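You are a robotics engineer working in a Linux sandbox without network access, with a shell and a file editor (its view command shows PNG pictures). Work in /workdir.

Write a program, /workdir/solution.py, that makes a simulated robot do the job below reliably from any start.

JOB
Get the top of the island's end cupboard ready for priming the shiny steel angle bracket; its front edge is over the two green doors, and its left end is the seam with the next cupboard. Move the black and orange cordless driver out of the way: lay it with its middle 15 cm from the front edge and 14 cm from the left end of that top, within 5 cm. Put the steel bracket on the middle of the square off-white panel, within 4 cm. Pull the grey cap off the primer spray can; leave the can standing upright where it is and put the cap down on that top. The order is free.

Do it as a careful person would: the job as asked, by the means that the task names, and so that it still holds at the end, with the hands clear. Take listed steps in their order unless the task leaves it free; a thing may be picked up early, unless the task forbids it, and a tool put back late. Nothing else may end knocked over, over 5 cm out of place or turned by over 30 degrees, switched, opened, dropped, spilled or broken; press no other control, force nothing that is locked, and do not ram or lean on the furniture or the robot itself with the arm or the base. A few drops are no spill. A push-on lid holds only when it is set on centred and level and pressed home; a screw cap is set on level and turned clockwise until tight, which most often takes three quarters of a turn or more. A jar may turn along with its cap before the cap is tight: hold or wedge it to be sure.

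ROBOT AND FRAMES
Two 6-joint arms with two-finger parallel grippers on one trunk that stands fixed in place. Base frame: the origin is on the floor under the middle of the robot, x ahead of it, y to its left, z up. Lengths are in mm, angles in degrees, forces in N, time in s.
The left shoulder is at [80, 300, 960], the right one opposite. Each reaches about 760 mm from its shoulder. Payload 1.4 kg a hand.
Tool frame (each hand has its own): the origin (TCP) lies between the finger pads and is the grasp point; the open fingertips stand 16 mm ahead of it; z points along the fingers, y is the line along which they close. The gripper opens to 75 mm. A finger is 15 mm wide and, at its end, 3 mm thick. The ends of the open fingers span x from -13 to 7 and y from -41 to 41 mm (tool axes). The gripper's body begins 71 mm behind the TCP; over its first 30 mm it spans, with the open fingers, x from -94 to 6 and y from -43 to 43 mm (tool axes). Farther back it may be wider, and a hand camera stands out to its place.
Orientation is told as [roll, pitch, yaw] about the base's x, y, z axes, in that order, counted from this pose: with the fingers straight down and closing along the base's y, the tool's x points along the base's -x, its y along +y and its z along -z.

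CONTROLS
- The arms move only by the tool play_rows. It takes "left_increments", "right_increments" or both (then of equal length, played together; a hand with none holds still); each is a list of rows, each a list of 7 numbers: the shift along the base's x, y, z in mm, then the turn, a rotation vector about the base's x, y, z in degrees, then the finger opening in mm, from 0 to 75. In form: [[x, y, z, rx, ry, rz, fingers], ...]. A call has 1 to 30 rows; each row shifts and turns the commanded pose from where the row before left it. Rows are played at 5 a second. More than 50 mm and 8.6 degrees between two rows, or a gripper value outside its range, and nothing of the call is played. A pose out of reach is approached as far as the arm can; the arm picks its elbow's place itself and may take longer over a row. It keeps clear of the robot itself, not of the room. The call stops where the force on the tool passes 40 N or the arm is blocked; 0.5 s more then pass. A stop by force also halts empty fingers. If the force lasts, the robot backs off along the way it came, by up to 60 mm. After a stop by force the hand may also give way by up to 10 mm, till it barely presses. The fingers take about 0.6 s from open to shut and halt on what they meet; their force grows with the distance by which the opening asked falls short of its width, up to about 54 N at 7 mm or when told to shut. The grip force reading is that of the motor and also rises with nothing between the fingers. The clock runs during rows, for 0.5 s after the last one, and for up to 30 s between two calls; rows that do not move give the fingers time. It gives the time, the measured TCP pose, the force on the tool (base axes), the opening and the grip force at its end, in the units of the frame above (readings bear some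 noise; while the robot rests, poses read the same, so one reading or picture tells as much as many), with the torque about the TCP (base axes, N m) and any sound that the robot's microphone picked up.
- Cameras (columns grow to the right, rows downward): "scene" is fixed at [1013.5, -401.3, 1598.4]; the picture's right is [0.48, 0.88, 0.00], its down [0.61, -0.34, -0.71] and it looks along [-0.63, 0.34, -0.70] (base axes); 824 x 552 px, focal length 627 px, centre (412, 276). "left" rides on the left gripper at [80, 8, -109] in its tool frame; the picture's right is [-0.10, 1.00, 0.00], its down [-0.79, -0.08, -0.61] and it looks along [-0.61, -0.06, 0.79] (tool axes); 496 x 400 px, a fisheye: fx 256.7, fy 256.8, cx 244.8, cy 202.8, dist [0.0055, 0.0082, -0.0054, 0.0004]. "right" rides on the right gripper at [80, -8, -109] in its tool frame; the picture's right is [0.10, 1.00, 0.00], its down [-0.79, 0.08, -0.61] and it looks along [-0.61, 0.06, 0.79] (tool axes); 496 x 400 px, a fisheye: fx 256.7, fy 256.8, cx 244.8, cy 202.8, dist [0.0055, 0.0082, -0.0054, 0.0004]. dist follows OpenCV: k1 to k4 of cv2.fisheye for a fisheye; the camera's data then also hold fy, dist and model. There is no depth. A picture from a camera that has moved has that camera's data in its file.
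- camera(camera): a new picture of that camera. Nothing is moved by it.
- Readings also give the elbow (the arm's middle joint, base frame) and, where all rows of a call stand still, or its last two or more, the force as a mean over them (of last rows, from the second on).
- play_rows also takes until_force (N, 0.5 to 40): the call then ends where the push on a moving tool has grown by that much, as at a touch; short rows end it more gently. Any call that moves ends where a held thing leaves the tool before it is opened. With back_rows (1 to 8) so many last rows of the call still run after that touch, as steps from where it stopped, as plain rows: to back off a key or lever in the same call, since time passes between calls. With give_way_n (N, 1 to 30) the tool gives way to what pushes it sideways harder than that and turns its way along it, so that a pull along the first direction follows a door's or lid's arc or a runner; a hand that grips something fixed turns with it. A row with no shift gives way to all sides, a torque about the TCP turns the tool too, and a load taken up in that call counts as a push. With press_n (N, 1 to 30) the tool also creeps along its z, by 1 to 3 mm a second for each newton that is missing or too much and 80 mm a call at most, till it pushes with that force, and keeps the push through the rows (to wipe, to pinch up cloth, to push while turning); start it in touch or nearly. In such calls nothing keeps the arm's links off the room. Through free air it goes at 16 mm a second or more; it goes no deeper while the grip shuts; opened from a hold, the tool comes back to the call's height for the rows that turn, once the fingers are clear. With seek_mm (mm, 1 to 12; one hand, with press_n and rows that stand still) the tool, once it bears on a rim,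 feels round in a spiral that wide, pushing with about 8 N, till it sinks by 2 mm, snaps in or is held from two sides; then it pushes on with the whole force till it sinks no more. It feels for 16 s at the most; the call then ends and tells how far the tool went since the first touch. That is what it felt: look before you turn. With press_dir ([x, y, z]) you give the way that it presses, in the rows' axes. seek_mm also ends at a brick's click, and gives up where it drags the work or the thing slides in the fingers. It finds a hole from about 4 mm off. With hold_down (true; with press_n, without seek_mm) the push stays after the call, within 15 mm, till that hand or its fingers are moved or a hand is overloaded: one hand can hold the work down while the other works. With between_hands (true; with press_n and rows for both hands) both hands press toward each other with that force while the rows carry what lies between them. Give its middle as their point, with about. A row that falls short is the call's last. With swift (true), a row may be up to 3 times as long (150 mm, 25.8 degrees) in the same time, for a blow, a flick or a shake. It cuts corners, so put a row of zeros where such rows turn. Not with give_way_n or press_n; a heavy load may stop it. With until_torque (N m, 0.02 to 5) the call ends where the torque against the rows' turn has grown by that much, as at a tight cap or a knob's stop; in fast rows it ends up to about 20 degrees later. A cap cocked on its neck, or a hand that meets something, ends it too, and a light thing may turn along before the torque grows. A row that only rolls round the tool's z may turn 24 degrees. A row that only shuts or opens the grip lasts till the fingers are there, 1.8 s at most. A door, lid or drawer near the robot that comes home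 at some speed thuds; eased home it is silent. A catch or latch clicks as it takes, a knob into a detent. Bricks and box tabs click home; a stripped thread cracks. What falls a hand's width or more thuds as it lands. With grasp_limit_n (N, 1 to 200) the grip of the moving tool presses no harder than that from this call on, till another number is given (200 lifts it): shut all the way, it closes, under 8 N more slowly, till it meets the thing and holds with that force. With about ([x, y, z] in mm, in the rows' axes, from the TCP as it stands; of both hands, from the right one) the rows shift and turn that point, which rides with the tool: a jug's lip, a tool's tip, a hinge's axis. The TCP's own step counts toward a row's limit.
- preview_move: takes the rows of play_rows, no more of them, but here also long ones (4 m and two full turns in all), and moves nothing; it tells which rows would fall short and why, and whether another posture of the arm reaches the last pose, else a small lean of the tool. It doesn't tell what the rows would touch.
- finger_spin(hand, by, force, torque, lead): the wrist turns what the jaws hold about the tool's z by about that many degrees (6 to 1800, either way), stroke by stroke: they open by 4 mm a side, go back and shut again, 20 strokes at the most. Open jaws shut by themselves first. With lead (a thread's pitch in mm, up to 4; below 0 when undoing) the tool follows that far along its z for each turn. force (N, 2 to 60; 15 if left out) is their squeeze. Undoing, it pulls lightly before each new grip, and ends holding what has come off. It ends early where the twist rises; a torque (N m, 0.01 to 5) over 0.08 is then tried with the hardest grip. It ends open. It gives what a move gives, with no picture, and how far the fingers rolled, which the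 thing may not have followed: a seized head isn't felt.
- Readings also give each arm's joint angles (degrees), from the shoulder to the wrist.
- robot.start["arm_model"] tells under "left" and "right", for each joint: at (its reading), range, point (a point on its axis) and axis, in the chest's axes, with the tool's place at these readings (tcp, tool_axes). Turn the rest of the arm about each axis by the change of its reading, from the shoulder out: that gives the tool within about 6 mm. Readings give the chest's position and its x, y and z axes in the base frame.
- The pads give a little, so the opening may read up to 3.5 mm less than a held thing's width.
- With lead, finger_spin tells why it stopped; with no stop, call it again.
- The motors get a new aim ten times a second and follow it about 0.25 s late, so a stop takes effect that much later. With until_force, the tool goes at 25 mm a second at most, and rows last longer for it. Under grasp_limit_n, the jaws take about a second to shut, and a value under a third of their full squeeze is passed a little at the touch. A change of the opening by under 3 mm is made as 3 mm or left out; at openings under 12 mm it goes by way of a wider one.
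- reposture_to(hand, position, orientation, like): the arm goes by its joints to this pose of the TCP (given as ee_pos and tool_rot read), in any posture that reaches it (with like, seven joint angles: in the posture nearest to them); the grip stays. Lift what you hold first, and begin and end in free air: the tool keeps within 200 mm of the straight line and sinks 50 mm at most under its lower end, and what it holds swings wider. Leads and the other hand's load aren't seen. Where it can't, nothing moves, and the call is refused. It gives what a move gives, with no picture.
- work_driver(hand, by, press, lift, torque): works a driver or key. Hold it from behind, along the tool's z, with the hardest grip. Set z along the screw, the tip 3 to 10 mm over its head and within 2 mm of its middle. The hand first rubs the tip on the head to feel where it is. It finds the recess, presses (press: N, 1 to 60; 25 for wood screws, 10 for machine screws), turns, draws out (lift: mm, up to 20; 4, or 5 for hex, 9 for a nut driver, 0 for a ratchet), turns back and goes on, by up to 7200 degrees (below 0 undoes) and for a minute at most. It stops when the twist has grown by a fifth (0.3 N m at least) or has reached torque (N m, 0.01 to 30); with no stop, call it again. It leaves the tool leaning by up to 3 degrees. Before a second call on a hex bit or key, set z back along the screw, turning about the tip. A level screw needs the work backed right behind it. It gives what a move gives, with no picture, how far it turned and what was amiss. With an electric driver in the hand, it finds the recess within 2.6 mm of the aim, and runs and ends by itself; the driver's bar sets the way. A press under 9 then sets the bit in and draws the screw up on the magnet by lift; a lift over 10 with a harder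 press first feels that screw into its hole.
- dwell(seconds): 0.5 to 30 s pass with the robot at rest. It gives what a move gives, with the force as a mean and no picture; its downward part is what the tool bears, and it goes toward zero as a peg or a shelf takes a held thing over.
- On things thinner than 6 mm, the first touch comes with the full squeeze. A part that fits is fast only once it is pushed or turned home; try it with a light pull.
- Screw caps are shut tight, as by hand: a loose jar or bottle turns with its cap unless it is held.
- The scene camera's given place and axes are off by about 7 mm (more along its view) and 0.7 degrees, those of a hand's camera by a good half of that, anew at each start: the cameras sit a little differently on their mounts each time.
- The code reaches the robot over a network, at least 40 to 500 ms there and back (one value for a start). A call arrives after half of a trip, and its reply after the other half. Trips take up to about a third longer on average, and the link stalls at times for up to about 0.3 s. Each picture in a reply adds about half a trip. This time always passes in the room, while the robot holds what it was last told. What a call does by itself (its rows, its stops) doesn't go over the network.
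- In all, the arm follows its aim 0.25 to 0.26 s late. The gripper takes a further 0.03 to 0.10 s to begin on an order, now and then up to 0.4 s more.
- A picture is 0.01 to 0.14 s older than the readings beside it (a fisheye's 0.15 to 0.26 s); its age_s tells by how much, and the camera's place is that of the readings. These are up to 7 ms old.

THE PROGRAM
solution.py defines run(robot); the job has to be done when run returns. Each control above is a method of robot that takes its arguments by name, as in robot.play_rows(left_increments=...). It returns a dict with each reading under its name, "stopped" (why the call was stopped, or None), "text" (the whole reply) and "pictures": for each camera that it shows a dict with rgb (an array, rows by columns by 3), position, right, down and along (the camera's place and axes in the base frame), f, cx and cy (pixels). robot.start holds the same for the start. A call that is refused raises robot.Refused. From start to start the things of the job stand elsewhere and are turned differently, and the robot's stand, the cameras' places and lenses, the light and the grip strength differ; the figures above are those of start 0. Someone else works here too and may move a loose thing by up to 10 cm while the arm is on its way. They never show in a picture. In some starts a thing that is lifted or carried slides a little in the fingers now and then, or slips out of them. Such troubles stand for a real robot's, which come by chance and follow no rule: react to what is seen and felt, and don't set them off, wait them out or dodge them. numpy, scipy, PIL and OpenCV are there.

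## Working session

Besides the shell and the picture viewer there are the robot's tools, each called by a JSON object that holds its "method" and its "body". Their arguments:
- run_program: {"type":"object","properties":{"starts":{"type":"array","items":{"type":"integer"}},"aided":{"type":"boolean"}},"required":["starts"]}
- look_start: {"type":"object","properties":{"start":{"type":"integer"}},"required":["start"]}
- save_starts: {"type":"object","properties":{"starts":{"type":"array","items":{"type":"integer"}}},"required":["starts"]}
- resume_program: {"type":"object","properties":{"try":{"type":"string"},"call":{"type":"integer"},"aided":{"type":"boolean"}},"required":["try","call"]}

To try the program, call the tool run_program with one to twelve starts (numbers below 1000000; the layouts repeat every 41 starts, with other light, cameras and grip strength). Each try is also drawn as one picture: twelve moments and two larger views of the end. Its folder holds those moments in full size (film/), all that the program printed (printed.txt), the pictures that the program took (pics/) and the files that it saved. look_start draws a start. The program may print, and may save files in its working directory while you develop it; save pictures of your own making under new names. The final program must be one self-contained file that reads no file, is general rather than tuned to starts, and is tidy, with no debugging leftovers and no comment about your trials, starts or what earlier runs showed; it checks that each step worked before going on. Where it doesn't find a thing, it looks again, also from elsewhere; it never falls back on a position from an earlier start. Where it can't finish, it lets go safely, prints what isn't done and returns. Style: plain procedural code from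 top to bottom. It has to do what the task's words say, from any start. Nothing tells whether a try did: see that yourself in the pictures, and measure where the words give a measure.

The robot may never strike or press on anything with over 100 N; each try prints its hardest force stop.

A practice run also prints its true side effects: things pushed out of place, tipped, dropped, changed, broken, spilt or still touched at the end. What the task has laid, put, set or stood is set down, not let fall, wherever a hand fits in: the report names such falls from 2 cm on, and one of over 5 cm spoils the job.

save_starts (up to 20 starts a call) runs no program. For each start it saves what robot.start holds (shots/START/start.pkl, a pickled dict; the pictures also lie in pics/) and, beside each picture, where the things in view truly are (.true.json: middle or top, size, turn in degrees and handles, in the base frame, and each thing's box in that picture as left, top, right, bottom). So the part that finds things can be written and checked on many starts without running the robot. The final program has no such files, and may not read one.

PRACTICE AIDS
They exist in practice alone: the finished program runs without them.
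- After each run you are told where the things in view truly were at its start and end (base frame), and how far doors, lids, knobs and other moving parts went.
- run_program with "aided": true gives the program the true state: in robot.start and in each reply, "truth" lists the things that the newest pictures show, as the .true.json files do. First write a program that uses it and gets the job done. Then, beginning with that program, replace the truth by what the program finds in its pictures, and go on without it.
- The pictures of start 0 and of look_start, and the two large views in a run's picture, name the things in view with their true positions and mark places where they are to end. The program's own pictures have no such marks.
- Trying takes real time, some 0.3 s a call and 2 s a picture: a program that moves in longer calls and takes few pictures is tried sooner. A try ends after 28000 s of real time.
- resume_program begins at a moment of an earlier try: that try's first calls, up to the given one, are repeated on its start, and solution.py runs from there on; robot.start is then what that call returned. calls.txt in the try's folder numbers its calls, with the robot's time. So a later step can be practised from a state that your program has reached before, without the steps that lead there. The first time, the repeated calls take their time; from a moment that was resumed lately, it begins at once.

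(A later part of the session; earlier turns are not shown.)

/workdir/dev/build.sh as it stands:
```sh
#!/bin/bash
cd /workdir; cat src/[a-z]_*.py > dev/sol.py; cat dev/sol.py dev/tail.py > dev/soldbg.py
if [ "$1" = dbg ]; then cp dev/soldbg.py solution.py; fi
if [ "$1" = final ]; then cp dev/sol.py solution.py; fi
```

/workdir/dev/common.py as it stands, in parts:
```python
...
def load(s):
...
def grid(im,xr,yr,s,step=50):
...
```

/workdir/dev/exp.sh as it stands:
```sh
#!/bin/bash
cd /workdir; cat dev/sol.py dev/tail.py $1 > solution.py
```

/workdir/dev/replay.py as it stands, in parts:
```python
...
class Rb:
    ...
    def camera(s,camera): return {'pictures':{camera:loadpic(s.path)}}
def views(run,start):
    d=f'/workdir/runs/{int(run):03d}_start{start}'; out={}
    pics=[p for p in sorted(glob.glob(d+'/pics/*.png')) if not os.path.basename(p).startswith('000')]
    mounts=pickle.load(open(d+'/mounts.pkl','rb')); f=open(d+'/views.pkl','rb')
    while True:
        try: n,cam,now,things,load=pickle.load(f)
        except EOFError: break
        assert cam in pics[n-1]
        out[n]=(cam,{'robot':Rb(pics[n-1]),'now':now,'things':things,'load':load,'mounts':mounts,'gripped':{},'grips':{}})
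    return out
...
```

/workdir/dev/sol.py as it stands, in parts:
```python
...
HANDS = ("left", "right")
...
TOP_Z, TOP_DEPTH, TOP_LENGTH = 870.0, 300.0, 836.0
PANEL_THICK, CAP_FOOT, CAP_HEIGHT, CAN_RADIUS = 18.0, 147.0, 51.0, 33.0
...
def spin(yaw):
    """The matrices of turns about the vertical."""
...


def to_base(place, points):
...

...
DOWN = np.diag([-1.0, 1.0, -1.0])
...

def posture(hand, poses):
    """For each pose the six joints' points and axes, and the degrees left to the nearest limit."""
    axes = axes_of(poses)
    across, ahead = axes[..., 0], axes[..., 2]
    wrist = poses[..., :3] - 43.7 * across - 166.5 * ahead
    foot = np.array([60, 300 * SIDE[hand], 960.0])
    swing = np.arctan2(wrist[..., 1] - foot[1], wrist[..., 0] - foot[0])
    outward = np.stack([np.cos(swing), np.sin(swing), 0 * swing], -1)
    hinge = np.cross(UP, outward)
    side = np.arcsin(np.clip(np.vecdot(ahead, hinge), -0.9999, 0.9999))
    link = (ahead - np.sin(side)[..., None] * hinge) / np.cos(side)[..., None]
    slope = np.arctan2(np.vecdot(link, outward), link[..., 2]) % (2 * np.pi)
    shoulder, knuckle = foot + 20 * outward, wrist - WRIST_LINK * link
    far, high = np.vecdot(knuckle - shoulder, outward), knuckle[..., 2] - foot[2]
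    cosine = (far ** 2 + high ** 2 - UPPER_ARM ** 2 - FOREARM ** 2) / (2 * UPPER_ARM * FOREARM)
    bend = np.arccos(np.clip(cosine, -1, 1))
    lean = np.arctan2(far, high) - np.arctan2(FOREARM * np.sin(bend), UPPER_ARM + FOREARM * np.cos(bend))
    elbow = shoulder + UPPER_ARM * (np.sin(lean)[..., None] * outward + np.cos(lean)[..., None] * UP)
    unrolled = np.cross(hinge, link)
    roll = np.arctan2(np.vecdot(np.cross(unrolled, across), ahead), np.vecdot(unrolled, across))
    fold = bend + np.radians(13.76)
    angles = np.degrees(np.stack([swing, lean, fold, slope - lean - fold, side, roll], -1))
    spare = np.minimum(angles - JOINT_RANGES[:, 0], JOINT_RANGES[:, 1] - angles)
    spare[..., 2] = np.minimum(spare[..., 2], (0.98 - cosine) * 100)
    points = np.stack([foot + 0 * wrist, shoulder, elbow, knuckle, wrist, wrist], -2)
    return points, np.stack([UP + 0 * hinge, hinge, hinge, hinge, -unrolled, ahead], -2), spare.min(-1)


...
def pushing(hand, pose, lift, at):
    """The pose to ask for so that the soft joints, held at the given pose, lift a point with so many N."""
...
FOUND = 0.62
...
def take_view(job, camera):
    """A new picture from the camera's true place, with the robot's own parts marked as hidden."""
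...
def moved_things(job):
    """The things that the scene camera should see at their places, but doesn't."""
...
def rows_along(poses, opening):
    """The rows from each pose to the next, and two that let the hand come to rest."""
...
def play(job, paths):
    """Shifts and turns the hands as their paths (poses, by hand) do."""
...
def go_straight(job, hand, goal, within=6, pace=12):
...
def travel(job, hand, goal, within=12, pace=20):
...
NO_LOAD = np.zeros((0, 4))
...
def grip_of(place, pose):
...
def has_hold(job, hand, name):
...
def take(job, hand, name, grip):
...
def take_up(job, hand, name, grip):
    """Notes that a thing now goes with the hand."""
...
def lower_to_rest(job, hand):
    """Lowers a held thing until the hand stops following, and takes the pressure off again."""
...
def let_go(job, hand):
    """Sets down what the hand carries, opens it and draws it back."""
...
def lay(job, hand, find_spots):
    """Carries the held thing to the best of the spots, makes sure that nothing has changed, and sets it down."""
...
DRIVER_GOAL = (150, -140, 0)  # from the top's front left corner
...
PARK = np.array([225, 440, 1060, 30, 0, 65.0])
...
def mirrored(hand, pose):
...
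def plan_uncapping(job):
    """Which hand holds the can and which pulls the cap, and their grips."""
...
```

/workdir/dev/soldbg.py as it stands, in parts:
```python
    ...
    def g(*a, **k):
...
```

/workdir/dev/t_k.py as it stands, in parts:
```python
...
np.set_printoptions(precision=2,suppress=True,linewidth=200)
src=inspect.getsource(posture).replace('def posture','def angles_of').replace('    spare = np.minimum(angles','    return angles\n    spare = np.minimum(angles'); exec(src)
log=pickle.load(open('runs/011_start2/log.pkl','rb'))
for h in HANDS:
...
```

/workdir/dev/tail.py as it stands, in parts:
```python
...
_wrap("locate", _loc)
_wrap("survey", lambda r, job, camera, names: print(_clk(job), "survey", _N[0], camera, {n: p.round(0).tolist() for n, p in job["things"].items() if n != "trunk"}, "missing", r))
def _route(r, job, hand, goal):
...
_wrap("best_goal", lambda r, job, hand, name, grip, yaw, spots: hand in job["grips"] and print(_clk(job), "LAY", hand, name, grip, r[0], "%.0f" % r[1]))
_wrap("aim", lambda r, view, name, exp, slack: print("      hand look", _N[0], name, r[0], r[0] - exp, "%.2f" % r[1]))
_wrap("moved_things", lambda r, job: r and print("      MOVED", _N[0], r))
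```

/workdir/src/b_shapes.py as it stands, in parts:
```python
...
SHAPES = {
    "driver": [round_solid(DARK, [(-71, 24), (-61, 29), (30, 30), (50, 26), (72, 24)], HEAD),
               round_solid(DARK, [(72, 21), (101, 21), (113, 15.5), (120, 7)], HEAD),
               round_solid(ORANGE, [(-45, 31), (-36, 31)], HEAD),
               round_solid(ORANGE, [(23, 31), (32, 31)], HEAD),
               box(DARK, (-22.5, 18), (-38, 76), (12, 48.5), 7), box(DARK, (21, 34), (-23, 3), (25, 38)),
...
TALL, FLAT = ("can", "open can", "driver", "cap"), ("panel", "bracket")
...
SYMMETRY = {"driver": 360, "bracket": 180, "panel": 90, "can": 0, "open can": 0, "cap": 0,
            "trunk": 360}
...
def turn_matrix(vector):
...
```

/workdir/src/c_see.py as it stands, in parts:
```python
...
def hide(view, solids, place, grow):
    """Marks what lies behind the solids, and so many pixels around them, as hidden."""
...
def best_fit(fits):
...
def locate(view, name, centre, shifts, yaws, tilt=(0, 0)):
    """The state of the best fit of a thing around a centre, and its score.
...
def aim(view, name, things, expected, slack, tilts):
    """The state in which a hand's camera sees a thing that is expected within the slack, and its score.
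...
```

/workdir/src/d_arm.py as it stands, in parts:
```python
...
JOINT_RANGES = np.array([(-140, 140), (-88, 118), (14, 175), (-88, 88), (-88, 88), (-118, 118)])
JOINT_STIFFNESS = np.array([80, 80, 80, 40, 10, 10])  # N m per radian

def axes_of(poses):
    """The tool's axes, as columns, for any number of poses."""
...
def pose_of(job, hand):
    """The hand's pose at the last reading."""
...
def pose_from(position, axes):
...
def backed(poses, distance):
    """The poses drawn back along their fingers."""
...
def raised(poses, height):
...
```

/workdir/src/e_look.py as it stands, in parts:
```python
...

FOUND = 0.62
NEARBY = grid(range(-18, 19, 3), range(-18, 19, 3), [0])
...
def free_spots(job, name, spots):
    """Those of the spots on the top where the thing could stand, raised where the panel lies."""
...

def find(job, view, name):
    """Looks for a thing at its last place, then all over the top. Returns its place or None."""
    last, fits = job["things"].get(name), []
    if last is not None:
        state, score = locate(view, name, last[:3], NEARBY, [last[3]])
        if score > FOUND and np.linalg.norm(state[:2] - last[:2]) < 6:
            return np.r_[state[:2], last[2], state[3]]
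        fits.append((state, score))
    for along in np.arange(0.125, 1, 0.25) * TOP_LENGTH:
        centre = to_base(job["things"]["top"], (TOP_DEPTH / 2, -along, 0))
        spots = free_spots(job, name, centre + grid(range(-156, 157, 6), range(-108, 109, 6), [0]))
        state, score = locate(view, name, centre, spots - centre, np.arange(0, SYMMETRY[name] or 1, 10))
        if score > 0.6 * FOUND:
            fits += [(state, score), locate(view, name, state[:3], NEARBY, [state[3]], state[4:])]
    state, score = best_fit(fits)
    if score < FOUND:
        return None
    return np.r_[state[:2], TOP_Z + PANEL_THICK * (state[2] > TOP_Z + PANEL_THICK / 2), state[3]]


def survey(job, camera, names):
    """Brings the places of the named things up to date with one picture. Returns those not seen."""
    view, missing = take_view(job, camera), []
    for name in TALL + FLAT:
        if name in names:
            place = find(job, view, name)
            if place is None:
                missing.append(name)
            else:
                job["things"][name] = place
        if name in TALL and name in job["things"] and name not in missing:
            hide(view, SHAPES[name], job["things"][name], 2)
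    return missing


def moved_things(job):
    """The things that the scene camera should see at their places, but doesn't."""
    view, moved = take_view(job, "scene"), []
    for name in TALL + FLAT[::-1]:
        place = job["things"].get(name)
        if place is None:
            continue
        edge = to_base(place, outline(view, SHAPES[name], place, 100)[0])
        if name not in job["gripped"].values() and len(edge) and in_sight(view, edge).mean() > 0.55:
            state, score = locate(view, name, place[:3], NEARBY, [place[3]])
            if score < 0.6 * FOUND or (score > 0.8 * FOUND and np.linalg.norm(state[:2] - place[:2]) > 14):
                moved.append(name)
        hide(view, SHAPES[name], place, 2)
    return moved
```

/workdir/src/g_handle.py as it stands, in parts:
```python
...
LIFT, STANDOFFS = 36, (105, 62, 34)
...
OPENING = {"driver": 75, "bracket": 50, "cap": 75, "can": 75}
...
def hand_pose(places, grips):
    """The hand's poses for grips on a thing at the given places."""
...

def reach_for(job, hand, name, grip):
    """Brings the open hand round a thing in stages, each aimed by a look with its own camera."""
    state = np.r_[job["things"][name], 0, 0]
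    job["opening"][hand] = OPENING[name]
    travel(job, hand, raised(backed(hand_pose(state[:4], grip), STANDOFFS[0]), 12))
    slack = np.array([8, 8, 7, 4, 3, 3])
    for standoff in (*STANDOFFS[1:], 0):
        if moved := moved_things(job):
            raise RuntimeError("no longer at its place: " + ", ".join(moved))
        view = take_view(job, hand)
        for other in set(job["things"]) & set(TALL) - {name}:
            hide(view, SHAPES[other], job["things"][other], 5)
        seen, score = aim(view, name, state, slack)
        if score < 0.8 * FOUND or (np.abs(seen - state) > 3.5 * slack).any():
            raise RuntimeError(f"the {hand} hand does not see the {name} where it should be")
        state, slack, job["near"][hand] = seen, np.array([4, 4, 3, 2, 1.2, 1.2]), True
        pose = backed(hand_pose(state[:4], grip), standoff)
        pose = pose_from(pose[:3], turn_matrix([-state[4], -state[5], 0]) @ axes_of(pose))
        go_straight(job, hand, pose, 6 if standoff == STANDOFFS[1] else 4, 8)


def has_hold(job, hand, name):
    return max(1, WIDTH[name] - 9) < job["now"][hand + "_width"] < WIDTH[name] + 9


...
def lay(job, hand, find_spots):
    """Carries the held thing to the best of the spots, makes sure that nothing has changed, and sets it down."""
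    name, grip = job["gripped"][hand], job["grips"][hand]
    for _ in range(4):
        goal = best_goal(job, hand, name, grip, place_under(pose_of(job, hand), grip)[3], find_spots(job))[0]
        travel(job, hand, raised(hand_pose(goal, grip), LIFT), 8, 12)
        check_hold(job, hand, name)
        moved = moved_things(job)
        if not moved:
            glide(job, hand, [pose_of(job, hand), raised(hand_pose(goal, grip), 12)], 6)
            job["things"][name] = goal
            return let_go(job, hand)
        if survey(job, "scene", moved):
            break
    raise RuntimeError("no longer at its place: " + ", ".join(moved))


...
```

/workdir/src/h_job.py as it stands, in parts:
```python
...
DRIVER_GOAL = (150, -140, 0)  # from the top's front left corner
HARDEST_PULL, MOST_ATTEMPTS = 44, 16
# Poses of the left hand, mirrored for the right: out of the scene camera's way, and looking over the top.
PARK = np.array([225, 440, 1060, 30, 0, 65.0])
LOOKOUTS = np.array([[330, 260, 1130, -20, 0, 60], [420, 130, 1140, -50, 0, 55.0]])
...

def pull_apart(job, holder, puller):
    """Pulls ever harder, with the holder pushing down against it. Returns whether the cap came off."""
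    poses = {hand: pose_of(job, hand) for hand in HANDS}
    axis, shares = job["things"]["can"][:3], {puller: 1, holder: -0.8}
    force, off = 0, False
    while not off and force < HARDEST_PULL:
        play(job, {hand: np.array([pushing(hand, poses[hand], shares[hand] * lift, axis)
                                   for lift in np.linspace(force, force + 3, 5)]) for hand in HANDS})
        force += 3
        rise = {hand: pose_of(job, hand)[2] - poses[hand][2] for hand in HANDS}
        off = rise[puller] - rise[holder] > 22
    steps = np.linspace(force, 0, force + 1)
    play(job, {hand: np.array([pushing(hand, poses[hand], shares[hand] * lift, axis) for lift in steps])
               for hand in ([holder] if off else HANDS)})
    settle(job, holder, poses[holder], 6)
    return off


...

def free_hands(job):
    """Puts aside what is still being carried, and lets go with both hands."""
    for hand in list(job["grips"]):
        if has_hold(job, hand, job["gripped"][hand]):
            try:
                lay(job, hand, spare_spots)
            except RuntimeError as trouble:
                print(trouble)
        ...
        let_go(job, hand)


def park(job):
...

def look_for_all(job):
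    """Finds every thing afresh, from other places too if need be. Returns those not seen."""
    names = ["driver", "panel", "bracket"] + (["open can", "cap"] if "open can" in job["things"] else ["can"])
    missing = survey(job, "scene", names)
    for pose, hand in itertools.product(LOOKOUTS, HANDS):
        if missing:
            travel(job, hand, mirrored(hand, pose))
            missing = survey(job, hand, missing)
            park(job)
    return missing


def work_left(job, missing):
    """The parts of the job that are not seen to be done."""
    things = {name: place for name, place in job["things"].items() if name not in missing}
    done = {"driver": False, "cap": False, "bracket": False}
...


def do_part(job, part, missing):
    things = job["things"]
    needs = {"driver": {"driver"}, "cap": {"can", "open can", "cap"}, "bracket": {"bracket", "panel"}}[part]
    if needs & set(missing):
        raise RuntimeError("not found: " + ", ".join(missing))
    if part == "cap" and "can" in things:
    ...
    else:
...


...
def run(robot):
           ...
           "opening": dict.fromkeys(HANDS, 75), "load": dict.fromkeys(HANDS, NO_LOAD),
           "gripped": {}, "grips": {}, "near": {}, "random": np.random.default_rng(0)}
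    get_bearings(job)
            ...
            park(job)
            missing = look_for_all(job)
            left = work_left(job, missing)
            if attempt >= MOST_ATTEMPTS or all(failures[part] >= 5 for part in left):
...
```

```bash
cd /workdir && python3 - <<'EOF'
import re
def sub(path, old, new):
    s=open(path).read(); assert s.count(old)==1,(path,old[:40],s.count(old)); open(path,'w').write(s.replace(old,new))
sub('src/d_arm.py','[80, 80, 80, 40, 10, 10]','[80, 80, 80, 11, 10, 10]')
s=open('src/g_handle.py').read()
a=s.index('def reach_for'); b=s.index('def has_hold')
s=s[:a]+'''def reach_for(job, hand, name, grip):
    """Brings the open hand round a thing in stages, each aimed by a look with its own camera."""
    place = job["things"][name]
    job["opening"][hand] = OPENING[name]
    travel(job, hand, raised(backed(hand_pose(place, grip), STANDOFFS[0]), 12))
    state, slack, tilts = np.r_[place, 0, 0], np.array([10, 10, 10, 4, 4, 4]), grid((-5, 0, 5), (-5, 0, 5))
    for standoff in (*STANDOFFS[1:], 0):
        if moved := moved_things(job):
            raise RuntimeError("no longer at its place: " + ", ".join(moved))
        seen, score = aim(take_view(job, hand), name, job["things"], state, slack, tilts)
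        if score < 0.8 * FOUND or (np.abs(seen - state) > 3.5 * slack).any():
            raise RuntimeError(f"the {hand} hand does not see the {name} where it should be")
        state, slack, tilts, job["near"][hand] = seen, np.array([4, 4, 4, 2, 1.2, 1.2]), np.zeros((1, 2)), True
        pose, now = backed(hand_pose(state[:4], grip), standoff), pose_of(job, hand)[:3]
        level = turn_matrix([-state[4], -state[5], 0])
        pose = pose_from(now + level @ (pose[:3] - now), level @ axes_of(pose))
        go_straight(job, hand, pose, 6 if standoff == STANDOFFS[1] else 4, 8)


'''+s[b:]
open('src/g_handle.py','w').write(s)
sub('dev/tail.py','lambda r, view, name, exp, slack: print','lambda r, view, name, things, exp, slack, tilts: print')
EOF
cat dev/dry.py; cat dev/common.py
```

```text
"""Dry run of the planning with an ideal fake robot and true places."""
import sys,time; sys.path.insert(0,'/workdir/dev')
from common import load,Rot
import numpy as np, sol
from sol import *
np.set_printoptions(precision=0,suppress=True,linewidth=200)
NM={'driver':'cordless driver','bracket':'steel bracket','panel':'primed panel','can':'spray can'}
def setpose(job,h,p):
    job['now'][h+'_ee_pos']=p[:3].copy(); job['now'][h+'_tool_rot']=Rot.from_matrix(axes_of(p)@DOWN).as_euler('xyz',degrees=True)
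MIN=[]
def rep(job,h,poses,tag,taking=None):
    g=gaps(job,h,poses,balls_of(job,h),taking).min(0)
    d={n:int(x) for n,x in zip(['reach','arm',*job['things']],g) if x<LIM and not(n in('top',taking) and x>3)}
    if d: print('     ',tag,h[0],d)
def f_travel(job,h,goal,*a):
    r=plan_route(job,h,goal); rep(job,h,between(r,25),'route'); setpose(job,h,goal)
def f_take(job,h,name,grip):
    p=hand_pose(job['things'][name],grip); job['now'][h+'_width']=OPENING[name]
    print('   take',h,name,grip,p[3])
    f_travel(job,h,backed(p,STANDOFFS[0])); rep(job,h,np.linspace(backed(p,STANDOFFS[0]),p,8),'reach',name); setpose(job,h,p); job['now'][h+'_width']=WIDTH[name]
def f_lay(job,h,name,grip,goal):
    p=hand_pose(goal,grip); print('   lay',h,name,goal,p[3]); f_travel(job,h,raised(p,LIFT))
    job['load'][h]=NO_LOAD; job['holding'].pop(h); job['now'][h+'_width']=OPENING[name]; job['things'][name]=goal
    rep(job,h,np.linspace(backed(p,85),p,8),'leave',name); setpose(job,h,backed(p,85))
def f_pull(job,a,b):
    p=pose_of(job,b); setpose(job,b,pushing(b,p,14,p[:3])); return True
def f_letgo(job,h): job['now'][h+'_width']=75; setpose(job,h,backed(pose_of(job,h),85))
sol.travel=f_travel; sol.take=f_take; sol.lay=f_lay; sol.pull_apart=f_pull; sol.let_go=f_letgo
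sol.bear=lambda *a:None; sol.go_straight=lambda job,h,g,*a:setpose(job,h,g)
LIM=16
def make(s):
    d,t=load(s); c=t['island end cupboard top']['top']
    job={'now':dict(d),'things':{'trunk':np.zeros(4),'top':np.array([c[0]-150,c[1]+418,870,0.])},'opening':dict.fromkeys(HANDS,75),'load':dict.fromkeys(HANDS,NO_LOAD),'holding':{},'near':{}}
    for n in NM: job['things'][n]=np.r_[t[NM[n]]['centre'][:2],870,t[NM[n]]['yaw']*(n!='can')]
    return job
def go(job):
    for part in('driver','cap','bracket'):
        try: park(job); do_part(job,part,[])
        except RuntimeError as e: print('   FAIL',part,e); return
    park(job)
if __name__=='__main__':
  for s in map(int,sys.argv[1:]):
    job=make(s); t0=time.time(); print('start',s,{n:p.tolist() for n,p in job['things'].items() if n!='trunk'})
    go(job); print('   %.0fs'%(time.time()-t0))
import json,pickle,glob,os
import numpy as np, cv2
from scipy.spatial.transform import Rotation as Rot
from scipy.optimize import least_squares
np.set_printoptions(precision=1,suppress=True,linewidth=170)
def axes(p): return np.array([p['right'],p['down'],p['along']],float)
def proj(p,P,R=None,c=None):
    R=axes(p) if R is None else R; c=np.array(p['position']) if c is None else c
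    q=(np.asarray(P,float)-c)@R.T
    if 'dist' in p:
        r=np.hypot(q[...,0],q[...,1])+1e-9; th=np.arctan2(r,q[...,2]); k=p['dist']
        d=th*(1+k[0]*th**2+k[1]*th**4+k[2]*th**6+k[3]*th**8)/r
        return np.stack([p['cx']+p['f']*d*q[...,0],p['cy']+p['fy']*d*q[...,1]],-1)
    return np.stack([p['cx']+p['f']*q[...,0]/q[...,2],p['cy']+p['f']*q[...,1]/q[...,2]],-1)
def corners(t):
    s=np.array(t['size'])/2
    c=np.array([[a,b,d] for a in(-1,1) for b in(-1,1) for d in(-1,1)])*s
    R=Rot.from_euler('xz',[t.get('tilt',0),t['yaw']],degrees=True).as_matrix()
    return c@R.T+t['centre']
def truecam(p,things):
    ts=[t for t in things if 'size' in t and 'box' in t and 'centre' in t and (t.get('tilt',0)==0 or 'driver' in t['name'] or 'battery' in t['name'])]
    R0=axes(p); c0=np.array(p['position'])
    def res(v):
        R=R0@Rot.from_rotvec(v[:3],degrees=True).as_matrix().T
        out=[]
        for t in ts:
            u=proj(p,corners(t),R,c0+v[3:])
            out+=list(np.r_[u.min(0),u.max(0)]-t['box'])
        return np.r_[out,v[:3]*0.01,v[3:]*0.005]
    r=least_squares(res,np.zeros(6),loss='soft_l1')
    return r.x,np.sqrt(np.mean(r.fun**2)),len(ts)
def toolR(rpy):
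    return Rot.from_euler('xyz',rpy,degrees=True).as_matrix()@np.diag([-1,1,-1.])
def load(s):
    d=pickle.load(open(f'/workdir/shots/{s}/start.pkl','rb'))
    t={}
    for c in('left','right','scene'):
        t.update({x['name']:x for x in json.load(open(f'/workdir/shots/{s}/pics/000_{c}.true.json'))['things']})
    return d,t
def rect(p,z,xr,yr,s,R=None,c=None):
    xs=np.arange(xr[1],xr[0],-1/s); ys=np.arange(yr[1],yr[0],-1/s)
    X,Y=np.meshgrid(xs,ys,indexing='ij')
    u=proj(p,np.stack([X,Y,X*0+z],-1),R,c).astype(np.float32)
    return cv2.remap(np.ascontiguousarray(p['rgb'][:,:,::-1]),u[...,0],u[...,1],cv2.INTER_CUBIC)
def grid(im,xr,yr,s,step=50):
    for x in range(int(np.ceil(xr[0]/step))*step,int(xr[1]),step):
        r=int((xr[1]-x)*s); cv2.line(im,(0,r),(10,r),(255,0,0),1); cv2.putText(im,str(x),(12,r+4),0,0.4,(255,0,0),1)
    for y in range(int(np.ceil(yr[0]/step))*step,int(yr[1]),step):
        r=int((yr[1]-y)*s); cv2.line(im,(r,0),(r,10),(255,0,0),1); cv2.putText(im,str(y),(r-10,22),0,0.4,(255,0,0),1)
    return im
def loadpic(path):
    p=json.load(open(path[:-4]+'.json')); p['rgb']=cv2.imread(path)[:,:,::-1].copy()
    for k in('position','right','down','along','dist'):
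        if k in p: p[k]=np.array(p[k])
    return p
```

```bash
cd /workdir && python3 - <<'EOF'
def sub(path, old, new):
    s=open(path).read(); assert s.count(old)==1,(path,old[:40],s.count(old)); open(path,'w').write(s.replace(old,new))
sub('src/g_handle.py','''        level = turn_matrix([-state[4], -state[5], 0])
        pose = pose_from(now + level @ (pose[:3] - now), level @ axes_of(pose))
''','''        pose = pose_from(now + spin(place[3] - state[3]) @ (pose[:3] - now),
                         turn_matrix([-state[4], -state[5], 0]) @ axes_of(pose))
''')
EOF
cat > dev/t_pull.py <<'EOF'
import sys; sys.path.insert(0,'/workdir/dev')
from common import load,Rot
import numpy as np, sol, inspect
from sol import *
np.set_printoptions(precision=0,suppress=True,linewidth=200)
src=inspect.getsource(posture).replace('def posture','def angles_of').replace('    spare = np.minimum(angles','    return angles\n    spare = np.minimum(angles'); exec(src)
NM={'driver':'cordless driver','bracket':'steel bracket','panel':'primed panel','can':'spray can'}
def setpose(job,h,p):
    job['now'][h+'_ee_pos']=p[:3].copy(); job['now'][h+'_tool_rot']=Rot.from_matrix(axes_of(p)@DOWN).as_euler('xyz',degrees=True)
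for s in range(20):
    d,t=load(s); c=t['island end cupboard top']['top']
    job={'now':dict(d),'things':{'trunk':np.zeros(4),'top':np.array([c[0]-150,c[1]+418,870,0.])},'opening':dict.fromkeys(HANDS,75),'load':dict.fromkeys(HANDS,NO_LOAD),'near':{}}
    for n in NM: job['things'][n]=np.r_[t[NM[n]]['centre'][:2],870,t[NM[n]]['yaw']*(n!='can')]
    job['things']['driver']=np.r_[to_base(job['things']['top'],DRIVER_GOAL),job['things']['driver'][3]]
    for h in HANDS: setpose(job,h,mirrored(h,PARK))
    holder,hold,puller,pull=plan_uncapping(job); can=job['things']['can']; o=f'{s:2d} {can[:2]} '
    for h,g,sg in((holder,hold,-1),(puller,pull,1)):
        p=hand_pose(can,g); P=np.array([pushing(h,p,sg*f,can[:3]) for f in np.arange(0,40.1,3.3)]); R=np.array(rows_along(P,0))
        o+=f'| {h[0]} {g[2:]} {angles_of(h,p)} c{abs(P[1,2]-P[0,2])/3.3:4.1f} step {np.linalg.norm(R[:,:3],axis=1).max():.0f} {np.linalg.norm(R[:,3:6],axis=1).max():.1f} spare {posture(h,P)[2][[0,6,9,12]]}'
    print(o)
EOF
dev/build.sh; python3 dev/t_pull.py
```

```text
 0 [576. -17.] | r [109.  50.   0.  12.] [ 21.  29. 102. -28.  28.  -6.] c10.1 step 35 6.0 spare [60. 62. 63. 61.]| l [176. -80.   0.  18.] [-19.  46.  50.  28. -56.  29.] c 8.1 step 27 4.7 spare [17. 12. 10.  8.]
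 1 [577. -41.] | l [108. -40.   0.   7.] [-31.  34. 101. -37.  -9.   1.] c11.8 step 40 6.5 spare [51. 68. 65. 62.]| r [176.  80.   0.  18.] [ 13.  42.  54.  33.  61. -36.] c 7.3 step 24 4.4 spare [22. 16. 13.  8.]
 2 [522. -49.] | l [108. -60.   0.   7.] [-29.  29. 108. -39. -31.   4.] c10.0 step 34 6.0 spare [49. 58. 58. 55.]| r [177.  70.   0.  42.] [ 21.  36.  50.  58.  34. -38.] c 6.1 step 24 4.0 spare [17. 13. 10.  8.]
 3 [570.  11.] | l [108. -40.   0.   7.] [-26.  28. 110. -41. -14.   2.] c11.0 step 38 6.4 spare [47. 59. 56. 53.]| r [176.  80.   0.  18.] [ 19.  43.  54.  26.  56. -29.] c 7.9 step 27 4.7 spare [22. 16. 13. 11.]
 4 [ 527. -120.] | l [108. -70.   0.   7.] [-33.  40.  90. -31. -37.   5.] c10.4 step 35 5.9 spare [51. 53. 54. 55.]| r [177.  60.   0.  42.] [ 13.  27.  64.  51.  33. -36.] c 5.9 step 24 4.0 spare [35. 28. 25. 22.]
 5 [568.   6.] | l [108. -40.   0.   7.] [-26.  28. 110. -41. -14.   2.] c11.1 step 38 6.4 spare [47. 59. 56. 53.]| r [176.  80.   0.  18.] [ 19.  42.  56.  26.  57. -30.] c 7.8 step 26 4.7 spare [24. 18. 15. 13.]
 6 [553.  43.] | r [109.  90.   0.  12.] [ 21.  48.  66.   7.  66. -29.] c 7.4 step 25 4.5 spare [22. 30. 35. 39.]| l [176. -80.   0.  26.] [-15.  41.  51.  48. -54.  43.] c 6.8 step 24 4.2 spare [18. 13. 11.  9.]
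 7 [575. -86.] | r [109.  80.   0.  12.] [  7.  39.  79.   8.  69. -34.] c 6.6 step 22 4.2 spare [19. 29. 34. 39.]| l [176. -50.   0.  26.] [-34.  44.  51.  22. -15.   7.] c10.8 step 41 5.8 spare [18. 12. 10.  7.]
 8 [556. -21.] | r [109.  90.   0.  12.] [ 14.  45.  68.  19.  72. -40.] c 6.7 step 22 4.1 spare [16. 28. 34. 39.]| l [176. -80.   0.  18.] [-21.  40.  60.  22. -55.  28.] c 8.0 step 27 4.8 spare [29. 23. 19. 17.]
 9 [ 535. -117.] | l [108. -60.   0.   7.] [-35.  38.  93. -33. -25.   3.] c11.3 step 38 6.3 spare [55. 64. 65. 63.]| r [177.  70.   0.  34.] [ 10.  30.  64.  50.  46. -44.] c 6.0 step 22 4.0 spare [34. 27. 24. 21.]
10 [ 561. -175.] | l [108. -80.   0.   7.] [-34.  59.  55. -13. -46.   7.] c10.8 step 36 5.8 spare [22. 30. 34. 38.]| r [177.  50.   0.  42.] [  7.  30.  60.  51.  31. -32.] c 6.2 step 25 4.1 spare [29. 23. 20. 18.]
11 [574. -22.] | l [108. -50.   0.   7.] [-26.  33. 102. -37. -24.   3.] c10.9 step 37 6.2 spare [51. 65. 64. 61.]| r [176.  70.   0.  26.] [ 18.  39.  56.  34.  45. -29.] c 8.0 step 29 4.8 spare [23. 17. 15. 12.]
12 [ 492. -164.] | l [108. -70.   0.   7.] [-40.  39.  90. -32. -30.   4.] c11.0 step 37 6.2 spare [56. 59. 60. 60.]| r [177.  60.   0.  42.] [  8.  17.  78.  51.  36. -41.] c 5.2 step 21 3.7 spare [37. 45. 42. 38.]
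13 [ 619. -140.] | l [108. -70.   0.   7.] [-30.  63.  47. -11. -40.   6.] c11.7 step 39 6.1 spare [14. 21. 25. 29.]| r [177.  50.   0.  34.] [  8.  41.  48.  43.  33. -26.] c 7.9 step 30 4.7 spare [15. 10.  8.  6.]
14 [624.   7.] | r [109.  80.   0.  12.] [ 16.  56.  51.   8.  62. -23.] c 8.4 step 28 4.8 spare [19. 25. 28. 32.]| l [176. -50.   0.  26.] [-22.  44.  49.  25. -25.  13.] c10.2 step 38 5.6 spare [17. 11.  8.  6.]
15 [ 527. -163.] | l [108. -60.   0.   7.] [-40.  42.  86. -30. -20.   3.] c12.1 step 41 6.5 spare [58. 67. 62. 58.]| r [177.  60.   0.  42.] [  7.  26.  65.  55.  36. -41.] c 5.5 step 22 3.8 spare [33. 30. 26. 24.]
16 [551.  73.] | r [108.  60.   0.   7.] [ 29.  36.  96. -34.  30.  -4.] c10.7 step 36 6.1 spare [54. 59. 60. 60.]| l [177. -70.   0.  34.] [-15.  36.  55.  49. -43.  39.] c 6.6 step 25 4.2 spare [22. 17. 14. 12.]
17 [571. -68.] | l [108. -40.   0.   7.] [-34.  36.  98. -36.  -6.   1.] c12.0 step 41 6.6 spare [52. 71. 68. 64.]| r [176.  80.   0.  18.] [ 10.  40.  58.  35.  63. -40.] c 6.9 step 23 4.3 spare [25. 14.  9.  4.]
18 [600.  17.] | r [109.  70.   0.  12.] [ 19.  44.  76. -12.  49. -14.] c 9.1 step 31 5.3 spare [39. 43. 45. 48.]| l [176. -60.   0.  26.] [-20.  41.  54.  28. -36.  20.] c 9.1 step 33 5.2 spare [22. 16. 13. 10.]
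19 [ 569. -137.] | l [108. -50.   0.   7.] [-38.  44.  82. -29. -12.   2.] c12.6 step 43 6.7 spare [59. 65. 60. 55.]| r [176.  70.   0.  26.] [  5.  34.  61.  44.  55. -43.] c 6.5 step 23 4.2 spare [31. 23. 18. 13.]
```

```bash
cd /workdir && python3 - <<'EOF'
def sub(path, old, new):
    s=open(path).read(); assert s.count(old)==1,(path,old[:40],s.count(old)); open(path,'w').write(s.replace(old,new))
s=open('src/h_job.py').read()
a=s.index('def pull_apart'); b=s.index('def free_hands')
s=s[:a]+'''def strain(job, poses, holder, forces):
    """Makes the hands that are held at the poses pull the can apart with each force in turn.
    Returns the force that is left on: none after a stop."""
    lifts = {hand: np.minimum(CAN_WEIGHT - 1.05 * forces, 0) if hand == holder else forces for hand in poses}
    try:
        play(job, {hand: np.array([pushing(hand, poses[hand], lift, job["things"]["can"][:3]) for lift in lifts[hand]])
                   for hand in poses})
    except RuntimeError as trouble:
        print(trouble)
        return 0
    return forces[-1]


def pull_apart(job, holder, puller):
    """Tugs ever harder while the holder pushes down. Returns whether the cap came off.
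    A light pull stays on between the tugs, so that a freed cap hangs clear above the nozzle."""
    poses = {hand: pose_of(job, hand) for hand in HANDS}
    give = pushing(puller, poses[puller], 1, poses[puller][:3])[2] - poses[puller][2]
    light, force, off = min(9.5, 60 / give), 0, False
    for peak in (0, *TUGS, 0):
        if force and peak:
            force = strain(job, poses, holder, np.interp(range(29), (0, 10, 14, 24), (light, peak, peak, light)))
        if not force and all(has_hold(job, hand, "can") for hand in HANDS):
            force = strain(job, poses, holder, np.linspace(0, light, 9))
        rise = {hand: pose_of(job, hand)[2] - poses[hand][2] for hand in HANDS}
        gripping = all(has_hold(job, hand, "can") for hand in HANDS)
        off = gripping and min(rise[puller], rise[puller] - rise[holder]) > 28
        if off or not gripping:
            break
    if force:
        strain(job, {holder: poses[holder]} if off else poses, holder, np.linspace(force, 0, 12))
    return off


def uncap(job):
    """One hand holds the can, the other pulls the cap off and stands it on the top."""
    holder, hold, puller, pull = plan_uncapping(job)
    take(job, holder, "can", hold)
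    take(job, puller, "can", pull)
    grip = grip_of(job["things"]["can"] + (0, 0, CAP_FOOT, 0), pose_of(job, puller))
    if not pull_apart(job, holder, puller):
        if has_hold(job, puller, "can") and not has_hold(job, holder, "can"):
            lower_to_rest(job, puller)
        raise RuntimeError("the cap has not come off in the hand")
    job["things"]["open can"], job["gripped"][holder] = job["things"].pop("can"), "open can"
    take_up(job, puller, "cap", grip)
    lay(job, puller, spare_spots)
    travel(job, puller, mirrored(puller, PARK))
    let_go(job, holder)


'''+s[b:]
s=s.replace('HARDEST_PULL, MOST_ATTEMPTS = 44, 16\n','CAN_WEIGHT, TUGS = 3, (14, 19, 24, 29, 34, 39)\nMOST_ATTEMPTS = 16\n')
open('src/h_job.py','w').write(s)
EOF
dev/build.sh dbg; python3 -c "import sys; sys.path.insert(0,'dev'); import soldbg"
```

```text
(no output)
```

```bash
cd /workdir && python3 - <<'EOF'
def sub(path, old, new):
    s=open(path).read(); assert s.count(old)==1,(path,old[:40],s.count(old)); open(path,'w').write(s.replace(old,new))
sub('src/h_job.py','for peak in (0, *TUGS, 0):','for peak in (0, *TUGS):')
sub('src/h_job.py','''    if force:
        strain(job, {holder: poses[holder]} if off else poses, holder, np.linspace(force, 0, 12))
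''','''    if off or not has_hold(job, puller, "can"):
        del poses[puller]
    if force:
        strain(job, poses, holder, np.linspace(force, 0, 12))
''')
s=open('src/e_look.py').read()
a=s.index('def find(job'); b=s.index('def moved_things')
s=s[:a]+'''def find(job, view, name):
    """Looks for a thing at its last place, then all over the top. Returns its place or None."""
    last, fits = job["things"].get(name), []
    if last is not None:
        state, score = locate(view, name, last[:3], NEARBY, [last[3]])
        shift = np.linalg.norm(state[:2] - last[:2])
        if score > SURE and shift < 6:
            return np.r_[state[:2], last[2], state[3]]
        fits.append((state, score + 0.12 * (shift < 20)))
    for along in np.arange(0.125, 1, 0.25) * TOP_LENGTH:
        centre = to_base(job["things"]["top"], (TOP_DEPTH / 2, -along, 0))
        spots = free_spots(job, name, centre + grid(range(-156, 157, 6), range(-108, 109, 6), [0]))
        state, score = locate(view, name, centre, spots - centre, np.arange(0, SYMMETRY[name] or 1, 10))
        if score > 0.6 * FOUND:
            fits += [(state, score), locate(view, name, state[:3], NEARBY, [state[3]], state[4:])]
    state, score = best_fit(fits)
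    if score < (SURE if "pivot" in view else FOUND):
        return None
    return np.r_[state[:2], TOP_Z + PANEL_THICK * (state[2] > TOP_Z + PANEL_THICK / 2), state[3]]


def survey(job, camera, names):
    """Brings the places of the named things up to date with one picture, and notes those not seen."""
    view = take_view(job, camera)
    for name in TALL + FLAT:
        if name in names:
            place = find(job, view, name)
            if place is None:
                job["missing"].add(name)
            else:
                job["missing"].discard(name)
                job["things"][name] = place
        if name in TALL and name in job["things"] and name not in job["missing"]:
            hide(view, SHAPES[name], job["things"][name], 2)


def check_cap(job):
    """Goes by the scene camera where it disagrees about whether the can has its cap on."""
    things, view = job["things"], take_view(job, "scene")
    for name, other in (("can", "open can"), ("open can", "can")):
        if name in things:
            believed, seen = (locate(view, kind, things[name][:3], NEARBY, [0])[1] for kind in (name, other))
            if seen > max(FOUND, believed + 0.05):
                things[other] = things.pop(name)
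                things.pop("cap", None)
            return


'''+s[b:]
s=s.replace('FOUND = 0.62','FOUND, SURE = 0.62, 0.7')
s=s.replace('''        if place is None:
            continue
        edge''','''        if place is None or name in job["missing"]:
            continue
        edge''')
open('src/e_look.py','w').write(s)
sub('src/g_handle.py','''        if survey(job, "scene", moved):
            break
''','''        survey(job, "scene", moved)
        if job["missing"] & set(moved):
            break
''')
s=open('src/h_job.py').read()
a=s.index('def look_for_all'); b=s.index('def work_left')
s=s[:a]+'''def look_for_all(job):
    """Finds every thing afresh, from other places too if need be."""
    check_cap(job)
    job["missing"] = set()
    survey(job, "scene", ["driver", "panel", "bracket"] + (["open can", "cap"] if "open can" in job["things"] else ["can"]))
    for pose, hand in itertools.product(LOOKOUTS, HANDS):
        if job["missing"]:
            travel(job, hand, mirrored(hand, pose))
            survey(job, hand, set(job["missing"]))
            park(job)


'''+s[b:]
s=s.replace('def work_left(job, missing):','def work_left(job):').replace('if name not in missing}','if name not in job["missing"]}')
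s=s.replace('def do_part(job, part, missing):','def do_part(job, part):').replace('''    if needs & set(missing):
        raise RuntimeError("not found: " + ", ".join(missing))''','''    if needs & job["missing"]:
        raise RuntimeError("not found: " + ", ".join(sorted(needs & job["missing"])))''')
s=s.replace('''            missing = look_for_all(job)
            left = work_left(job, missing)''','''            look_for_all(job)
            left = work_left(job)''').replace('do_part(job, part, missing)','do_part(job, part)')
s=s.replace('"near": {}, "random"','"near": {}, "missing": set(), "random"')
open('src/h_job.py','w').write(s)
sub('dev/tail.py','"missing", r))','"missing", job["missing"]))')
sub('dev/replay.py',"'gripped':{},","'missing':set(),'gripped':{},")
EOF
dev/build.sh dbg; python3 -c "import sys; sys.path.insert(0,'dev'); import soldbg"; cat dev/t_obj.py
```

```text
import sys,time; sys.path.insert(0,'/workdir/dev')
from common import *
from sol import *
from t_mount import draw
NM={'driver':'cordless driver','bracket':'steel bracket','panel':'primed panel','can':'spray can'}
def cview(s):
    d,t=load(s); v=make_view(d['pictures']['scene'])
    def mask(v):
        for h in HANDS: hide_balls(v,*arm_balls(h,pose_of({'now':d},h),hand_balls(75)))
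    fr=v['free'].copy(); mask(v)
    m,sc=find_scene_mount(v); v.update(m); v['free']=fr; mask(v)
    return d,t,v,sc
def wide(v,n,top,things,excl=None):
    fits=[]
    for tile in range(4):
        cen=to_base(top,[150,-105-209*tile,0]); spots=cen+grid(range(-156,157,6),range(-108,109,6),[0])
        for o,pl in things.items():
            if o not in(n,'panel') and n!='panel': spots=spots[distance_from(o,pl,spots+UP*25)>18]
        if 'panel' in things and n!='panel': spots[distance_from('panel',things['panel'],spots+UP)<0,2]+=18
        if excl is not None: spots=spots[np.linalg.norm(spots[:,:2]-excl,axis=1)>40]
        fits.append(locate(v,n,cen,spots-cen,np.arange(0,SYMMETRY[n] or 1,10)))
    return best_fit(fits)
if __name__=='__main__':
  E=[]
  for s in range(20):
    d,t,v,sc=cview(s); o='%d cal %.2f '%(s,sc)
    pl,sc=find_top(v); c=t['island end cupboard top']['top']
    e=[to_base(pl,[150,-140,0])[:2]-[c[0],c[1]+278]]
    o+='top %s %.2f '%(e[0],sc); measure_against_wood(v,pl); th={}
    for n in('can','driver','panel','bracket'):
        t0=time.time(); st,sc=wide(v,n,pl,th); tr=t[NM[n]]; e.append(st[:2]-tr['centre'][:2]); t1=time.time()-t0
        f=wide(v,n,pl,th,np.array(tr['centre'][:2]))[1] if n!='driver' or s%4==0 else 0
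        o+='| %s %s %.2f f%.2f %.0fs '%(n[:3],e[-1],sc,f,t1)
        if n=='can': o+='open %.2f '%locate(v,'open can',st[:3],np.zeros((1,3)),[0])[1]
        if n in('can','driver'): hide(v,SHAPES[n],st,2)
        th[n]=st[:4]
    o+='cap f%.2f'%wide(v,'cap',pl,th)[1]
    print(o,flush=True)
```

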